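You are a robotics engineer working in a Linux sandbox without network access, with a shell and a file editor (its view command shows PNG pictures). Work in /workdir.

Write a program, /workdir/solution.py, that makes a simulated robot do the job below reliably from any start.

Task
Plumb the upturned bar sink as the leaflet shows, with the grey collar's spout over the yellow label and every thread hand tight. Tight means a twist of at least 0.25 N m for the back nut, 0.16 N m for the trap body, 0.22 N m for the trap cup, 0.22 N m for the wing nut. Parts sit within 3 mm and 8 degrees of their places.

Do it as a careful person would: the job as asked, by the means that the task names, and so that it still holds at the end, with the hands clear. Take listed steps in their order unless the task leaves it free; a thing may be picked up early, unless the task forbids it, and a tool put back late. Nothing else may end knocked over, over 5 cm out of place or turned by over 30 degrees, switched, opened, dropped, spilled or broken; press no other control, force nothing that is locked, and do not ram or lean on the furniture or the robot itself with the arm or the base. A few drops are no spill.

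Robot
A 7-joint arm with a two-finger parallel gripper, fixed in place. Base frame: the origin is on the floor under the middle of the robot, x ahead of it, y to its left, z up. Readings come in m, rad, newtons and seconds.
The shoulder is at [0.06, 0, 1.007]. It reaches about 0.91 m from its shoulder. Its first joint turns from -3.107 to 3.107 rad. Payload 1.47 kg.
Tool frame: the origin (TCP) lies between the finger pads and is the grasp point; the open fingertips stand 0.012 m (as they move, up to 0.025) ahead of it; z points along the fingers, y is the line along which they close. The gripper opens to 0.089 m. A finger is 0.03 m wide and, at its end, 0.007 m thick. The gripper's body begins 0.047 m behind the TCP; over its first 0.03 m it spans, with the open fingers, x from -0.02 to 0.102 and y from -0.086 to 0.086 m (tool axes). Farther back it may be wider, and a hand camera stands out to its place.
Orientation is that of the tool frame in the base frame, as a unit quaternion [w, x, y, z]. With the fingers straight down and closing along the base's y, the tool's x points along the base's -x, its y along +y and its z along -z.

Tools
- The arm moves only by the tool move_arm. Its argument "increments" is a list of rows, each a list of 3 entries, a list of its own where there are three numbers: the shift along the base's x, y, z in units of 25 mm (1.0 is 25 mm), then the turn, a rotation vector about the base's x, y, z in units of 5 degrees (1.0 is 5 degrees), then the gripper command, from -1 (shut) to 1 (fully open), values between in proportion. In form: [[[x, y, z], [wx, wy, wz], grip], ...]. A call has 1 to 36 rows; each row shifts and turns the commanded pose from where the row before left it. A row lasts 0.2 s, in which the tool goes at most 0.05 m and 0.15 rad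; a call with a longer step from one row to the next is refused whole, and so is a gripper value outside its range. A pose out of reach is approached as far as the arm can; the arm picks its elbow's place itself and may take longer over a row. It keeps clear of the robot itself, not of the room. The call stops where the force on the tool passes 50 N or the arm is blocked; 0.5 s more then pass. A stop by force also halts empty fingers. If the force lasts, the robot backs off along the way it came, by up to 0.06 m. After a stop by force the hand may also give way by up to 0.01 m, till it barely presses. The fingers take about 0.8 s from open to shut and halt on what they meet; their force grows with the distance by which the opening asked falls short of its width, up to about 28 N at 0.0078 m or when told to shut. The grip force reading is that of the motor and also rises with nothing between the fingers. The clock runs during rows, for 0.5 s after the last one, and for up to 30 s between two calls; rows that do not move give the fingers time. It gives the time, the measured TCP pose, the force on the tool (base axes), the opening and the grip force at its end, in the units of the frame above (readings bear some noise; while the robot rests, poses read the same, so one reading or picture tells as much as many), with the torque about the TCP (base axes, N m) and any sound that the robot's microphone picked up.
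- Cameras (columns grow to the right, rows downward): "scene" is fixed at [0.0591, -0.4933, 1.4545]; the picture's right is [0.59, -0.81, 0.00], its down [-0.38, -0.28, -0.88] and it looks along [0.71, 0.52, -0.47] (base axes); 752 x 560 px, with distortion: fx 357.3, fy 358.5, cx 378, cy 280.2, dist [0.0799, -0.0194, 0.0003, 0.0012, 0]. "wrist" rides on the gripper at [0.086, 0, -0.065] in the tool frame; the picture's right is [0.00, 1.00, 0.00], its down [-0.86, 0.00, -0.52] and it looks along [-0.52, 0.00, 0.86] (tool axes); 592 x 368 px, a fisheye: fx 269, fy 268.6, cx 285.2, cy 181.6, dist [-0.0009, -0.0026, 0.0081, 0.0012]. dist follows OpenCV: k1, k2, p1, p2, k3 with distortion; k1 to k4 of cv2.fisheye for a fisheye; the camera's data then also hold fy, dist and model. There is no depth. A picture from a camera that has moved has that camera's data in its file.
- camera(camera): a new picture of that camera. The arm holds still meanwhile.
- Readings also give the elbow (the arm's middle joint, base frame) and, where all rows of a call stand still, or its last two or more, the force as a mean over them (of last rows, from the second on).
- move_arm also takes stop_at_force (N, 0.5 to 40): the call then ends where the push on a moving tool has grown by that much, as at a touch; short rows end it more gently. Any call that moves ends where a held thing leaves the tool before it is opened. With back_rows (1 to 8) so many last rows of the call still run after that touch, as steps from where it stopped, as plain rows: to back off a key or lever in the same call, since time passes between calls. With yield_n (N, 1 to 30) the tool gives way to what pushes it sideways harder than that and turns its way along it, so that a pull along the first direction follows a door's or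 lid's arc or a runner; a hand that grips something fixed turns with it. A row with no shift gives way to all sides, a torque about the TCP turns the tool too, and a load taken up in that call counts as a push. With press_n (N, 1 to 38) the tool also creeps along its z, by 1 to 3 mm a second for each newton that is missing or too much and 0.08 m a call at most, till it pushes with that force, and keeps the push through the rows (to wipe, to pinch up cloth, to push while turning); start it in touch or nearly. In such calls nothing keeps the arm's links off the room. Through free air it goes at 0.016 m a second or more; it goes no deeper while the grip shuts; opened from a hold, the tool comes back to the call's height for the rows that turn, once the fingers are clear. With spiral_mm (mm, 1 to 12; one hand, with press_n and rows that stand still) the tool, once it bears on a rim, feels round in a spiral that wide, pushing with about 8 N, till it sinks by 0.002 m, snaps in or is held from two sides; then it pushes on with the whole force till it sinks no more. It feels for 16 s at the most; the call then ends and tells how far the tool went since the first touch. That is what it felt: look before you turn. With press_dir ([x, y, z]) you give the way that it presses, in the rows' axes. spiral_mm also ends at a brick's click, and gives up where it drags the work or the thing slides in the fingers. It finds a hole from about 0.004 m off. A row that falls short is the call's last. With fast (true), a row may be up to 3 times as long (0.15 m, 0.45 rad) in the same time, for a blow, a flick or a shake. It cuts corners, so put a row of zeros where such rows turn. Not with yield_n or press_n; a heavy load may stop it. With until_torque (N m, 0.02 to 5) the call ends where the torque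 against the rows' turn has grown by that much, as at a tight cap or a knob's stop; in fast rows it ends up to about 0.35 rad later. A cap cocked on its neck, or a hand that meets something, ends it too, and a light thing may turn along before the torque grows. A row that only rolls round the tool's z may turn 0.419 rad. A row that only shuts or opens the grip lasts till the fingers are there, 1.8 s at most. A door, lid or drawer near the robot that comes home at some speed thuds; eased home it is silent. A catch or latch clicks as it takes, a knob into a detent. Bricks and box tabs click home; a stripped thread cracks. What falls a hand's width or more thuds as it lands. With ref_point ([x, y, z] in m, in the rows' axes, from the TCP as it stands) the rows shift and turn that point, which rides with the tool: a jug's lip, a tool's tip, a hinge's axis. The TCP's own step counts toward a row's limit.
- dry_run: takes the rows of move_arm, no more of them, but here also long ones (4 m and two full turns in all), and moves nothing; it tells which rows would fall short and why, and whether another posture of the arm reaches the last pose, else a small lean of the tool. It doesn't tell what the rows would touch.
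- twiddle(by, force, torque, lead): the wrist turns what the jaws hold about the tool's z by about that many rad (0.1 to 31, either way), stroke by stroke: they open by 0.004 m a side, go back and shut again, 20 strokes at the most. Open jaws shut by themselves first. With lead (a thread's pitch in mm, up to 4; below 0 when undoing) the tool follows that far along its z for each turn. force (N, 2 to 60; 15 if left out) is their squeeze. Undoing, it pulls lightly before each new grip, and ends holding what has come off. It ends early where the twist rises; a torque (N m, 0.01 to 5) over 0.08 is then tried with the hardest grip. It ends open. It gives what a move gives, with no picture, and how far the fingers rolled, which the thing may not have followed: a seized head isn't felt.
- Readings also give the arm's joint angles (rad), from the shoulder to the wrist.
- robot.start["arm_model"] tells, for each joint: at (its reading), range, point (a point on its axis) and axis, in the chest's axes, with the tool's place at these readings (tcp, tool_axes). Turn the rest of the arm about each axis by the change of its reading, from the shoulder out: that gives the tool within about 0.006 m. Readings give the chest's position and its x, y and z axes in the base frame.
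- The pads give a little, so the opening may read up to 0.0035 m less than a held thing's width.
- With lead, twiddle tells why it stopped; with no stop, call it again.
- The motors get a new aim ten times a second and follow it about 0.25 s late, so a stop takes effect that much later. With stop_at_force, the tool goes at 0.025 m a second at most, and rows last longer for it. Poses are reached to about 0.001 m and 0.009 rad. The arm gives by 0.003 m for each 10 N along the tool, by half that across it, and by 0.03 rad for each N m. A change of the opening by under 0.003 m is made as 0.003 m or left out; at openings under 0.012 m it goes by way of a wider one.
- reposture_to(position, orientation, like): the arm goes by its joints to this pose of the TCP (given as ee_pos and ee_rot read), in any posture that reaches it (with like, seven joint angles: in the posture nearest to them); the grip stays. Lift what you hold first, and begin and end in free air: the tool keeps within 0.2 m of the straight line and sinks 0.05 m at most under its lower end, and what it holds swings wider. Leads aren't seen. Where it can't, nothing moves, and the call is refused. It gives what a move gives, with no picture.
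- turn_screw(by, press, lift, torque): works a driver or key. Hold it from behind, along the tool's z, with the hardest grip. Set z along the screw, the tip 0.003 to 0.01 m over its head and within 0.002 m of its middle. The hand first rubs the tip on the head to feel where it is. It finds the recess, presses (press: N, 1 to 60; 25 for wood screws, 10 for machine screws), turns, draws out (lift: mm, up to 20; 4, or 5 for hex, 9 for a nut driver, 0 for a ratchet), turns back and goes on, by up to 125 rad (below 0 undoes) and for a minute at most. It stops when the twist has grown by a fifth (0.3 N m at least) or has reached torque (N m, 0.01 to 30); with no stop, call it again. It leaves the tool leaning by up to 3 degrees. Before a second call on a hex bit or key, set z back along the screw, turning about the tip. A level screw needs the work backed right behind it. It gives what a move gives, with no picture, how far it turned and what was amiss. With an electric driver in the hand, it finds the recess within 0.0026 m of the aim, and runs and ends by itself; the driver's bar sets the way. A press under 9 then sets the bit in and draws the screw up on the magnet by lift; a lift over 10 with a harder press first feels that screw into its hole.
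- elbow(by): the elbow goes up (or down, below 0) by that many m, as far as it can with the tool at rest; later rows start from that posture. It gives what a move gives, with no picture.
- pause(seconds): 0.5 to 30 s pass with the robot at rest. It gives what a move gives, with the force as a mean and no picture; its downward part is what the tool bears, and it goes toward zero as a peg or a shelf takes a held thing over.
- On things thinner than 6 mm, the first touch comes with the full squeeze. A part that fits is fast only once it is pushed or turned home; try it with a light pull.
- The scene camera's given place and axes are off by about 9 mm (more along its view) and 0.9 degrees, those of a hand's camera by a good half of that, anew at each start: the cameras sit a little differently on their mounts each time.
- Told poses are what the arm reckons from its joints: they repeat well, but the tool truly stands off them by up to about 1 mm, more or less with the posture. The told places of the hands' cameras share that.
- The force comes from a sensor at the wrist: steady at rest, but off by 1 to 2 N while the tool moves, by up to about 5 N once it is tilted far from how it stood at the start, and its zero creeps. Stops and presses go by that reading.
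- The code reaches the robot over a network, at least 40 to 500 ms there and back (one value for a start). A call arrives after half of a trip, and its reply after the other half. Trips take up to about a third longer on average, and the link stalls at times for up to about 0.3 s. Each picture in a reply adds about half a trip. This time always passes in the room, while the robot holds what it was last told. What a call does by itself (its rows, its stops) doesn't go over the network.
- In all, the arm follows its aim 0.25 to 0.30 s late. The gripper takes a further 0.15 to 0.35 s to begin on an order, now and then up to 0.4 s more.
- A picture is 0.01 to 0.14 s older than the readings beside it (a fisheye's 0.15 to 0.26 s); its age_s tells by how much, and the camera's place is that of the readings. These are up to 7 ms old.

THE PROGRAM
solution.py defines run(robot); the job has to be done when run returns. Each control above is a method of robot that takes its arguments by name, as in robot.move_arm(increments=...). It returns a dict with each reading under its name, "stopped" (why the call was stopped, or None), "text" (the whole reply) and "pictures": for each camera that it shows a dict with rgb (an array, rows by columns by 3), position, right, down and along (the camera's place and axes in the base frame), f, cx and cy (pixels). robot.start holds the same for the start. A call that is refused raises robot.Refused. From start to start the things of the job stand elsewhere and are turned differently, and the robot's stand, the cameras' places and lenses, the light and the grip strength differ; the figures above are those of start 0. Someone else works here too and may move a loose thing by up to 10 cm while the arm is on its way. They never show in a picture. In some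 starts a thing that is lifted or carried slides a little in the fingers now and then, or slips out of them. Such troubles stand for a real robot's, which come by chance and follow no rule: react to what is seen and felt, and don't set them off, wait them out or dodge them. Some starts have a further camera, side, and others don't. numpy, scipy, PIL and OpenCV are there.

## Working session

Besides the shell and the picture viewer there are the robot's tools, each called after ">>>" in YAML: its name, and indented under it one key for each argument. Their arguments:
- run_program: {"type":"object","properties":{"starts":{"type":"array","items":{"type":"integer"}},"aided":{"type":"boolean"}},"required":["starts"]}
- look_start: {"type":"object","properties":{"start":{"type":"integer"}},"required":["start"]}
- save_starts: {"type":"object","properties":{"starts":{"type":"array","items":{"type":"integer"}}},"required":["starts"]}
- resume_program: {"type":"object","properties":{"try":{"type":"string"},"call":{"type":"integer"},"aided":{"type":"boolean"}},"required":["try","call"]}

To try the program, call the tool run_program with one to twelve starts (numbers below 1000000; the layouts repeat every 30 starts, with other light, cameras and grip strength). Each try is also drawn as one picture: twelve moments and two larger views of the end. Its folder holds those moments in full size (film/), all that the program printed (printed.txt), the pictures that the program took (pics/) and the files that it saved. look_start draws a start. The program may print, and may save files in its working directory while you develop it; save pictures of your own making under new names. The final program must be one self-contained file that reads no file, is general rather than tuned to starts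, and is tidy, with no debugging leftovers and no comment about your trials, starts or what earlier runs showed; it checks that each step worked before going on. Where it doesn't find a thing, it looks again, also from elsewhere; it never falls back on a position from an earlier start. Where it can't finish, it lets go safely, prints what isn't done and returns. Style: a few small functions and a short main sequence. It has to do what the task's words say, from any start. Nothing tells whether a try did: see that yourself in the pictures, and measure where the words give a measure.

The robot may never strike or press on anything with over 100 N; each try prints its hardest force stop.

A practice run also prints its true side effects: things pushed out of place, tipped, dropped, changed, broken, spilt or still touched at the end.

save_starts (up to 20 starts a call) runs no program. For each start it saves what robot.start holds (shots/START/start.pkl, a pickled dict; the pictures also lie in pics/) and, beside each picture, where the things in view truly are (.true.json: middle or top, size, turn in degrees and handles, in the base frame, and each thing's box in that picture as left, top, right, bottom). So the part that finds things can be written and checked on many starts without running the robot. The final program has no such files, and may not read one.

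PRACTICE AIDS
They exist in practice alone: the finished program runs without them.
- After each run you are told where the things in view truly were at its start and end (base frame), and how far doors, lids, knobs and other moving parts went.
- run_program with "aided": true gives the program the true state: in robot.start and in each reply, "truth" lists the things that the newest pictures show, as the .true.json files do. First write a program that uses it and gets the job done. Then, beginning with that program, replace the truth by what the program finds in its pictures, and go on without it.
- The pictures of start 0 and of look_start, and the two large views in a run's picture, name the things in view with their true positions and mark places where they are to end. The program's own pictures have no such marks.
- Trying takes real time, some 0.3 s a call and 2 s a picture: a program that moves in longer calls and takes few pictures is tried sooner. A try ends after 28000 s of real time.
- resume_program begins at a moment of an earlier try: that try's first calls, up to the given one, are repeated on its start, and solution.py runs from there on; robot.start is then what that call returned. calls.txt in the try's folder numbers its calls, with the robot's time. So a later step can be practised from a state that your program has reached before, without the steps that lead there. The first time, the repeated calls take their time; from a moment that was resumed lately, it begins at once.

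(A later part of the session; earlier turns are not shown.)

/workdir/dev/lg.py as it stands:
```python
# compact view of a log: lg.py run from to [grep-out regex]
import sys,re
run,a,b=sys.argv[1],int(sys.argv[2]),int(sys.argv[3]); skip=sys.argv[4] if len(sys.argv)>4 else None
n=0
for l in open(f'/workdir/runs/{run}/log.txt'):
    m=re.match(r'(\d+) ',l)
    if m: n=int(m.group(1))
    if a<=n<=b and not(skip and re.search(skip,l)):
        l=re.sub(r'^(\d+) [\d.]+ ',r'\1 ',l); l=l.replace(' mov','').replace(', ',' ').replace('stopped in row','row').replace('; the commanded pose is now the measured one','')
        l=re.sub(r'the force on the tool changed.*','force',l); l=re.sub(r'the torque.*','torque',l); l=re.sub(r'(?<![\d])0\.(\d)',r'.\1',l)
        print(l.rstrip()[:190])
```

View /tmp/a.png

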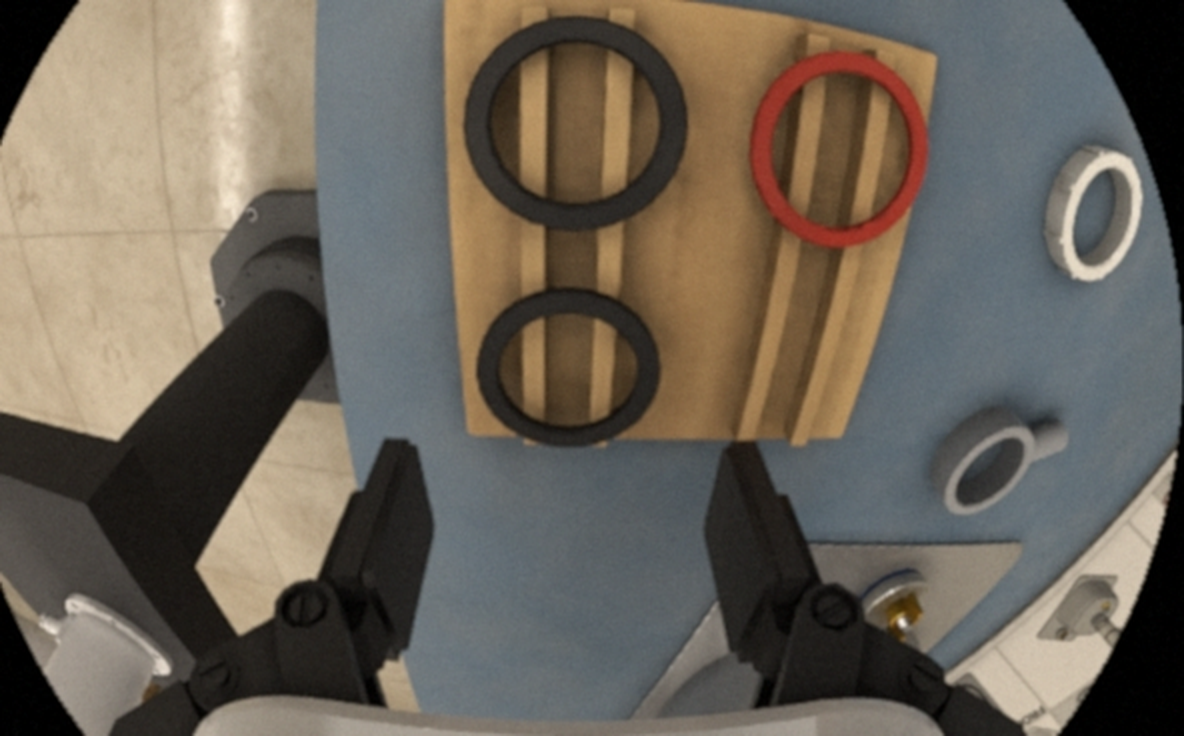

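```bash
cd /workdir; cat runs/035_start108/printed.txt runs/036_start108/printed.txt | cut -c1-260; python3 dev/lg.py 034_start121 500 560 "travel \[" | cut -c1-170 | head -50
```

```text
red seal 0.756 -0.005 0.048 g [0.1, 0.1, 0.2, 0.6] [-0.2, 0.1, -0.2] carried g 0.1 rel [  74.2  488.9 -223.8] 0
X Trouble('the hand did not get through (None)')
black gasket 0.756 -0.005 0.048 g [0.1, 0.0, 0.4, 0.7] [0.4, 0.0, 0.2] carried g 1.2 rel [ 0.2 -0.4  2.5] 0
black gasket 0.756 -0.005 0.052 g [0.0, 0.1, 0.7, 0.8] [0.1, 0.0, 0.7] carried g 0.2 rel [  -0.7  413.  -224.2] 0
black gasket 0.756 -0.005 0.043 g [0.0, 0.0, 0.5, 0.5, 1.4] [0.1, 0.4, 0.9] carried g 1.4 rel [0.2 0.3 3. ] 0
black gasket 0.756 -0.005 0.048 g [0.1, 0.2, 0.2, 1.0] [-0.1, 0.3, 0.8] carried g 0.6 rel [0.6 0.1 2.1] 0
black gasket 0.74 0.0003 0.048 g [0.1, 0.7, 1.0, 1.2] [0.1, -0.1, -0.1] carried g 0.1 rel [  40.1 -202.  -234.6] 0
black gasket 0.74 0.001 0.048 g [0.1, 0.2, 1.0, 0.8] [0.0, -0.2, 0.4] carried g 0.0 rel [  41.  -201.7 -233.7] 0
black gasket 0.74 0.0003 0.043 g [0.1, 0.4, 0.7, 0.9, 1.2] [-0.1, 0.1, 0.0] carried g 0.0 rel [  88.3 -212.1 -233.3] 180
red seal 0.756 0.0015 0.024 touch 0.7563 [-0.4, -0.3, 0.8] g (28.0, 0.0108, np.float64(0.7576)) carried g 28.2 0.0108 rel [-0.2 24.2  0.8] (0, [0.058, 0.058, 0.004])
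red seal 0.74 0.0015 0.024 touch 0.7404 [-0.4, 0.2, 1.0] g (28.1, 0.0103, np.float64(0.7419)) carried g 27.7 0.0103 rel [ 0. 24. -0.] (1, [0.058, 0.058, 0.004])
red seal 0.74 0.0025 -0.024 touch 0.7403 [-0.2, 0.2, 0.7] g (22.8, 0.0, np.float64(0.7435)) carried g 22.5 0.0 rel [ -48.1 -148.3 -133. ] (0, [0.058, 0.058, 0.004])
X Trouble('a move was stopped (the force on the tool passed its limit at 158 N (the readings are from after the stop); the commanded pose is now the measured one)')
500 recover>set_aside>travel rep [.6174 -.0588 1.0132] y.95 t0 j-1.06 F[-.5 .4 -.9] T-.02 o.044 g20.3  stops so far: 1 the hardest at 50 N
501 recover>set_aside>travel [.6301 -.06 1.0134] y.95 t0 j-1.06 F[-.7 .0 -.7] T-.02 o.044 g20.5  stops so far: 1 the hardest at 50 N
502 recover>set_aside>travel [.6299 -.06 1.0133] y.95 t0 j-1.06 F[-.7 .2 -.7] T-.01 o.044 g20.6  stops so far: 1 the hardest at 50 N
503 recover>set_aside>travel [.6172 -.0584 1.0128] y.95 t0 j-1.06 F[-.5 .2 -.9] T-.02 o.044 g20.4  stops so far: 1 the hardest at 50 N
REFUSED recover>set_aside>travel reposture_to it found no way there; nothinged
@@ trap body: ae was refused (it found no way there; nothinged)
504 recover>set_aside>travel rep [.6173 -.0586 1.013] y.95 t0 j-1.06 F[-.6 .2 -.6] T-.02 o.044 g20.3  stops so far: 1 the hardest at 50 N
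505 recover>set_aside>travel [.6304 -.0601 1.0133] y.95 t0 j-1.06 F[-.4 .2 -1.4] T-.03 o.044 g20.8  stops so far: 1 the hardest at 50 N
506 recover>set_aside>travel [.6303 -.06 1.0129] y.95 t0 j-1.06 F[-.5 .0 -.6] T-.03 o.044 g20.6  stops so far: 1 the hardest at 50 N
507 recover>set_aside>travel [.6166 -.0587 1.0122] y.95 t0 j-1.06 F[-.6 .2 -.9] T-.01 o.044 g20.6  stops so far: 1 the hardest at 50 N
508 recover>set_aside>travel rep [.6231 -.0703 1.0127] y3.02 t90 j-2.39 F[-2.4 .2 .1] T-.3 o.044 g20.6  stops so far: 1 the hardest at 50 N
509 recover>set_aside>travel [.6238 -.0698 .8511] y3.14 t90 j-2.67 F[-2.3 .1 .4] T-.3 o.044 g21.1  stops so far: 1 the hardest at 50 N
510 recover>set_aside>travel [.6234 -.0694 .8509] y-1.10 t90 j-2.67 F[-2.6 .2 .2] T-.33 o.044 g20.3  stops so far: 1 the hardest at 50 N
511 recover>set_aside>feel [.6232 -.0693 .8156] y3.14 t90 j-2.71 F[-2.7 .3 .4] T-.32 o.0435 g20.8 STOP row 14: force
512 recover>set_aside>let_go>grip [.6232 -.0694 .8156] y3.14 t90 j-2.71 F[-2.6 .1 .7] T-.32 o.0608 g.0  stops so far: 1 the hardest at 50 N
513 recover>set_aside [.623 -.0696 .8458] y.00 t90 j-2.67 F[-2.6 .2 .7] T-.33 o.0608 g.1  stops so far: 1 the hardest at 50 N
514 recover>set_aside>travel [.6235 -.0694 1.0129] y.47 t90 j-2.38 F[-2.4 .1 .9] T-.3 o.0608 g.0  stops so far: 1 the hardest at 50 N
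515 recover>set_aside>travel rep [.6175 -.0584 1.0128] y.94 t0 j-1.05 F[-.9 .3 -.3] T-.03 o.0608 g.1  stops so far: 1 the hardest at 50 N
516 recover>set_aside>travel [.6299 -.0597 1.0133] y.94 t0 j-1.05 F[-.6 .4 -.3] T-.02 o.0608 g.1  stops so far: 1 the hardest at 50 N
517 recover>set_aside>travel [.6296 -.0597 1.0131] y.94 t0 j-1.05 F[-.7 .4 .0] T-.02 o.0608 g.0  stops so far: 1 the hardest at 50 N
518 recover>survey>travel [.6303 -.0599 1.0404] y.94 t0 j-1.05 F[-.5 .2 .0] T-.01 o.0608 g.2  stops so far: 1 the hardest at 50 N
519 recover>survey>travel [.6166 -.0582 1.0395] y.95 t0 j-1.05 F[-.7 .2 .0] T-.01 o.0608 g.0  stops so far: 1 the hardest at 50 N
520 recover>survey>travel rep [.438 -.2436 1.0405] y-.57 t0 j.01 F[-.7 .2 -.1] T.0 o.0608 g.0  stops so far: 1 the hardest at 50 N
521 recover>survey>travel [.4385 -.2432 1.0402] y-.57 t0 j.01 F[-.7 .4 -.2] T.0 o.0608 g.1  stops so far: 1 the hardest at 50 N
522 recover>survey camera
523 recover>survey>travel rep [.5065 .0594 1.04] y.13 t0 j.00 F[-.5 .2 -.1] T-.01 o.0608 g.2  stops so far: 1 the hardest at 50 N
524 recover>survey>travel [.5061 .058 1.04] y.13 t0 j-.00 F[-.8 .5 -.2] T-.01 o.0608 g.0  stops so far: 1 the hardest at 50 N
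525 recover>survey camera
526 recover>survey>travel rep [.3811 .3154 1.0397] y.78 t0 j-.00 F[-.5 .2 -.2] T-.01 o.0608 g.1  stops so far: 1 the hardest at 50 N
527 recover>survey>travel [.3799 .3163 1.0395] y.78 t0 j.00 F[-.6 .2 -.3] T-.01 o.0608 g.0  stops so far: 1 the hardest at 50 N
528 recover>survey camera
529 recover>survey>travel rep [.4779 .4577 1.0398] y.83 t31 j.02 F[-.7 -.1 -.1] T-.03 o.0608 g.1  stops so far: 1 the hardest at 50 N
530 recover>survey>travel [.4781 .4575 1.0402] y.83 t31 j.02 F[-.7 -.1 .1] T-.04 o.0608 g.1  stops so far: 1 the hardest at 50 N
531 recover>survey camera
532 recover>survey>travel rep [.6408 .2175 1.0404] y.36 t31 j-.02 F[-.7 .4 .0] T-.05 o.0608 g.1  stops so far: 1 the hardest at 50 N
533 recover>survey>travel [.6405 .2179 1.0402] y.36 t31 j-.02 F[-.9 .2 -.1] T-.04 o.0608 g.0  stops so far: 1 the hardest at 50 N
534 recover>survey camera
535 recover>survey>travel rep [.6754 -.0734 1.0402] y-.12 t31 j-.01 F[-1.2 .3 -.2] T-.03 o.0608 g.1  stops so far: 1 the hardest at 50 N
536 recover>survey>travel [.6756 -.0747 1.0403] y-.12 t31 j-.01 F[-1.2 .4 -.1] T-.03 o.0608 g.1  stops so far: 1 the hardest at 50 N
537 recover>survey camera
538 recover>survey>travel rep [.5634 -.361 1.04] y-.62 t31 j-.01 F[-1.3 .2 -.8] T.02 o.0608 g.0  stops so far: 1 the hardest at 50 N
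539 recover>survey>travel [.5641 -.3604 1.04] y-.62 t31 j-.01 F[-1.4 .5 -.5] T.02 o.0608 g.0  stops so far: 1 the hardest at 50 N
540 recover>survey camera
## survey red seal score=1.14 at [.477 .534 .756] yaw .0 ERR [-1. -1.  0.] 91.0 tilt 0
## survey trap cup score=.97 at [.78  .009 .74 ] yaw .0 ERR [-2.   1.   .5] -150.0 tilt 0
## survey trap body score=.69 at [ .627 -.06   .74 ] yaw 68.8 ERR [-3.4  .5  0. ] 2.8 tilt 0
## survey dip tube score=.32 at [.318 .042 .74 ] yaw .0 ERR [-11.   -0.    .5] 28.0 tilt 0
541 pick_up>pick_up>hover>travel rep [.6168 -.0601 .9605] y-.10 t0 j-.00 F[-.8 .2 -.2] T-.01 o.0608 g.1  stops so far: 1 the hardest at 50 N
542 pick_up>pick_up>hover>travel [.6267 -.0599 .9607] y-.10 t0 j.00 F[-.8 .4 -.4] T-.01 o.0608 g.0  stops so far: 1 the hardest at 50 N
543 pick_up>pick_up>hover>travel [.6269 -.0598 .8829] y-.10 t0 j.00 F[-.7 .3 -.1] T-.01 o.0608 g.1  stops so far: 1 the hardest at 50 N
```

```bash
cd /workdir; grep -n "trap body" runs/034_start132/log.txt runs/034_start124/log.txt runs/032_start91/log.txt runs/032_start94/log.txt | cut -d: -f1,3- | sed 's/runs.//; s/.log.txt//' | cut -c1-170; python3 dev/lg.py 034_start132 500 530 "survey" | cut -c1-150
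```

```text
034_start132:## survey trap body score=0.66 at [ 0.48  -0.033  0.768] yaw 17.2 ERR [-0.8  0.9  3. ] -1.8 tilt 90
034_start132:## survey trap body score=1.03 at [ 0.48  -0.033  0.768] yaw 17.2 ERR [-0.8  0.9  3. ] -1.8 tilt 90
034_start132:## survey trap body score=1.09 at [ 0.48  -0.033  0.768] yaw 17.2 ERR [-0.8  0.9  3. ] -1.8 tilt 90
034_start132:## locate trap body score=0.55 share=0.46 at [ 0.4803 -0.0337  0.768 ] yaw 18.6 ERR [-0.5  0.2  3. ] -0.4 tilt 90
034_start132:## took trap body  at [ 0.4803 -0.0335  0.768 ] yaw 18.6 ERR [-0.5  1.1  3. ] -1.4 tilt 90
034_start132:## locate trap body score=0.36 share=0.36 at [ 0.6119 -0.1209  0.74  ] yaw -129.5 ERR [ 31.9 -16.7   1. ] 169.5 tilt 39
034_start132:## locate trap body score=0.33 share=0.22 at [ 0.5883 -0.1568  0.74  ] yaw -114.6 ERR [ -0.1 -43.8 -25. ] -41.6 tilt 90
034_start132:@@ trap body: it is not where it was seen
034_start132:## survey trap body score=0.44 at [ 0.57  -0.177  0.74 ] yaw -148.0 ERR [-18.5 -64.1 -25. ] -75.0 tilt 90
034_start132:## locate trap body score=0.44 share=0.27 at [ 0.5771 -0.1683  0.74  ] yaw 100.5 ERR [-11.4 -55.4 -25. ] 173.5 tilt 90
034_start132:@@ trap body: it is not where it was seen
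034_start132:## survey trap body score=0.49 at [ 0.573 -0.171  0.74 ] yaw -148.0 ERR [-15.5 -58.1 -25. ] -75.0 tilt 90
034_start132:## locate trap body score=0.45 share=0.25 at [ 0.5778 -0.1671  0.74  ] yaw 100.0 ERR [-10.7 -54.2 -25. ] 173.0 tilt 90
034_start132:@@ trap body: it is not where it was seen
034_start132:## survey trap body score=0.44 at [ 0.987 -0.429  0.74 ] yaw -79.3 ERR [ 398.5 -316.1  -25. ] -6.3 tilt 90
034_start132:@@ trap body: the hand finds no room to take it
034_start132:@@ Stopped: it could not be put on. Not done: trap body, red seal, dip tube, trap cup
034_start124:## survey trap body score=0.58 at [0.486 0.006 0.768] yaw -90.7 ERR [-3.3  3.6  3. ] 1.3 tilt 90
034_start124:## locate trap body score=0.56 share=0.57 at [0.489  0.0031 0.768 ] yaw -93.3 ERR [-0.3  0.7  3. ] -1.3 tilt 90
034_start124:## took trap body  at [0.4891 0.0031 0.768 ] yaw -93.3 ERR [-0.8  0.   3. ] -0.3 tilt 90
034_start124:@@ trap body: the hand did not get through (stopped in row 5: the held thing left the tool; the commanded pose is now the measured one)
034_start124:## survey trap body score=0.44 at [ 0.99  -0.429  0.74 ] yaw -79.3 ERR [ 511.8 -373.7  -25. ] 20.7 tilt 90
034_start124:@@ trap body: the hand finds no room to take it
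034_start124:## survey trap body score=0.57 at [ 0.981 -0.429  0.74 ] yaw -79.3 ERR [ 502.8 -373.7  -25. ] 20.7 tilt 90
034_start124:@@ trap body: the hand finds no room to take it
034_start124:## survey trap body score=0.74 at [ 0.99  -0.429  0.74 ] yaw -79.3 ERR [ 511.8 -373.7  -25. ] 20.7 tilt 90
034_start124:@@ trap body: the hand finds no room to take it
034_start124:@@ Stopped: it could not be put on. Not done: trap body, red seal, dip tube, trap cup
032_start91:## locate trap body score=0.54 share=0.73 at [0.6171 0.1726 0.768 ] yaw -3.6 ERR [ 0.2 -0.3  3. ] -0.6 tilt 90
032_start91:## took trap body  at [0.6171 0.1728 0.768 ] yaw -3.6 ERR [-0.1 -0.7  3. ] 0.4 tilt 90
032_start91:## hold trap body  at [ 0.6305 -0.18    0.7706] yaw -77.8 ERR [29.1 12.5  0.6] 168.2 tilt 0
032_start91:## plan trap body share=0.54 shift=[-0.21  0.41  0.  ] at [ 0.6301 -0.1801  0.7704] yaw -77.8 ERR [28.7 12.5  0.4] 168.2 tilt 0
032_start91:## locate trap body score=0.39 share=0.29 at [ 0.6361 -0.1814  0.74  ] yaw -128.5 ERR [34.7 11.1  0. ] 117.5 tilt 0
032_start91:@@ trap body: it is not where it was seen
032_start91:@@ trap body: the hand finds no room to take it
032_start91:## locate trap body score=0.39 share=0.22 at [ 0.6377 -0.1819  0.74  ] yaw -123.4 ERR [36.3 10.6  0. ] 122.6 tilt 0
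032_start91:@@ trap body: it is not where it was seen
032_start91:@@ trap body: the hand finds no room to take it
032_start91:@@ Stopped: it could not be put on. Not done: trap body, red seal, dip tube, trap cup
032_start94:## locate trap body score=0.58 share=0.39 at [4.987e-01 2.000e-04 7.680e-01] yaw -99.9 ERR [ 9.4 -3.2  3. ] -7.9 tilt 90
032_start94:## took trap body  at [4.99e-01 2.00e-04 7.68e-01] yaw -99.9 ERR [ 9.7 -3.3  3. ] -7.9 tilt 90
032_start94:## hold trap body  at [ 0.5396 -0.1498  0.7702] yaw -77.0 ERR [32.  15.2  1.2] 167.0 tilt 5
032_start94:## plan trap body share=0.34 shift=[-1.89 -0.28  0.  ] at [ 0.5399 -0.1497  0.7683] yaw -77.0 ERR [32.3 15.3 -0.7] 167.0 tilt 5
032_start94:## locate trap body score=0.43 share=0.22 at [ 0.5464 -0.1524  0.74  ] yaw -122.8 ERR [35.6 12.8  0. ] 120.2 tilt 0
032_start94:@@ trap body: it is not where it was seen
032_start94:@@ trap body: the hand finds no room to take it
032_start94:## locate trap body score=0.43 share=0.22 at [ 0.547  -0.1514  0.74  ] yaw -109.6 ERR [36.2 13.9  0. ] 133.4 tilt 0
032_start94:@@ trap body: it is not where it was seen
032_start94:@@ trap body: the hand finds no room to take it
032_start94:@@ Stopped: it could not be put on. Not done: trap body, red seal, dip tube, trap cup
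500 tighten>stroke>roll [.4641 .3114 .8935] y-3.03 t0 j-2.50 F[.6 1.0 .3] T.32 o.0559 g27.8
501 tighten>stroke>roll [.4641 .3114 .8934] y-3.06 t0 j-2.47 F[.4 -.9 -.1] T.15 o.0559 g28.4
502 tighten>stroke>roll [.464 .3114 .8934] y-3.09 t0 j-2.45 F[-.8 -.5 .9] T.23 o.0559 g27.9
503 tighten>stroke>roll [.464 .3114 .8934] y-3.11 t0 j-2.42 F[.3 -.8 .0] T.44 o.0559 g27.7
## stroke back nut turned=18.65 twist=.44
504 tighten>grip [.464 .3114 .8934] y-3.13 t0 j-2.40 F[.2 .3 .0] T.01 o.0689 g.1
505 note camera
## fitted back nut  bar sink [.467 .277 .818] -86.0 0 | back nut [.464 .312 .874] 93.0 0 t=709.1 n=505
506 pick_up>pick_up>hover>travel [.4636 .3117 .961] y-3.13 t0 j-2.44 F[.1 .3 -.2] T-.01 o.0689 g.1
507 pick_up>pick_up>hover>travel rep [.5531 -.0103 .9611] y.30 t0 j-.32 F[.3 .2 -.1] T.0 o.0689 g.1
508 pick_up>pick_up>hover>travel [.5524 -.01 .8657] y.30 t0 j-.31 F[.3 .2 -.1] T.0 o.0599 g.0
509 pick_up>pick_up>hover>travel [.5527 -.01 .8658] y.30 t0 j-.31 F[.2 .3 .1] T.0 o.0599 g.0
510 pick_up>pick_up>hover camera
## locate trap body score=.55 share=.46 at [ .4803 -.0337  .768 ] yaw 18.6 ERR [-.5  .2  3. ] -.4 tilt 90
511 pick_up>pick_up [.5531 -.0092 .8328] y.33 t0 j-.33 F[.3 .6 -.4] T.01 o.0599 g.1
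512 pick_up>pick_up>settle [.5523 -.0089 .8328] y.33 t0 j-.33 F[.2 .3 -.1] T.01 o.0599 g.1
513 pick_up>pick_up>settle [.5523 -.0089 .8328] y.33 t0 j-.33 F[.1 .3 -.1] T.01 o.0599 g.1
514 pick_up>pick_up>settle [.5516 -.0101 .8328] y.33 t0 j-.34 F[.4 .5 -.2] T.01 o.0599 g.1
515 pick_up>pick_up>settle [.5531 -.0094 .8327] y.33 t0 j-.33 F[.2 .4 .0] T.01 o.0599 g.1
516 pick_up>pick_up>feel [.5521 -.0093 .7803] y.33 t0 j-.33 F[.3 .4 .0] T.01 o.0599 g.0
517 pick_up>pick_up>grip [.5521 -.0093 .7804] y.33 t0 j-.33 F[.2 .3 .3] T.0 o.044 g24.6
518 pick_up camera
## took trap body  at [ .4803 -.0335  .768 ] yaw 18.6 ERR [-.5  1.1  3. ] -1.4 tilt 90
519 set_aside>travel [.5518 -.0094 1.0116] y.33 t0 j-.34 F[.4 .2 -1.0] T.01 o.044 g25.1
520 set_aside>travel rep [.6011 -.1424 1.013] y.79 t0 j-1.06 F[.3 .4 -.8] T.01 o.044 g24.7
521 set_aside>travel [.6301 -.1497 1.0122] y.79 t0 j-1.06 F[.1 .3 -.9] T.02 o.044 g24.8
522 set_aside>travel [.6299 -.1496 1.0124] y.79 t0 j-1.06 F[.2 .3 -.8] T.01 o.044 g24.7
523 set_aside>travel [.6009 -.1423 1.0126] y.79 t0 j-1.05 F[.3 .3 -.6] T.01 o.044 g25.3
524 set_aside>travel rep [.621 -.1584 1.0123] y-2.28 t90 j-2.37 F[.1 .3 -.6] T-.09 o.044 g24.7
525 set_aside>travel [.622 -.1587 .851] y-3.07 t90 j-2.64 F[.3 .0 -.7] T-.04 o.044 g24.6
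526 set_aside>travel [.6215 -.1582 .851] y.00 t90 j-2.64 F[.4 .1 -.5] T-.03 o.044 g25.4
527 set_aside>feel [.6217 -.158 .8155] y-2.75 t90 j-2.69 F[.5 .2 .2] T-.06 o.044 g24.8 STOP row 14: force
528 set_aside>let_go>grip [.6217 -.158 .8155] y-2.75 t90 j-2.69 F[.2 .3 -.1] T-.08 o.0608 g.1
529 set_aside [.6208 -.1582 .8451] y.00 t90 j-2.65 F[.3 .4 .0] T-.08 o.0608 g.1
530 set_aside>travel [.621 -.1583 1.0126] y.00 t90 j-2.37 F[.2 .3 .2] T-.07 o.0608 g.2
```

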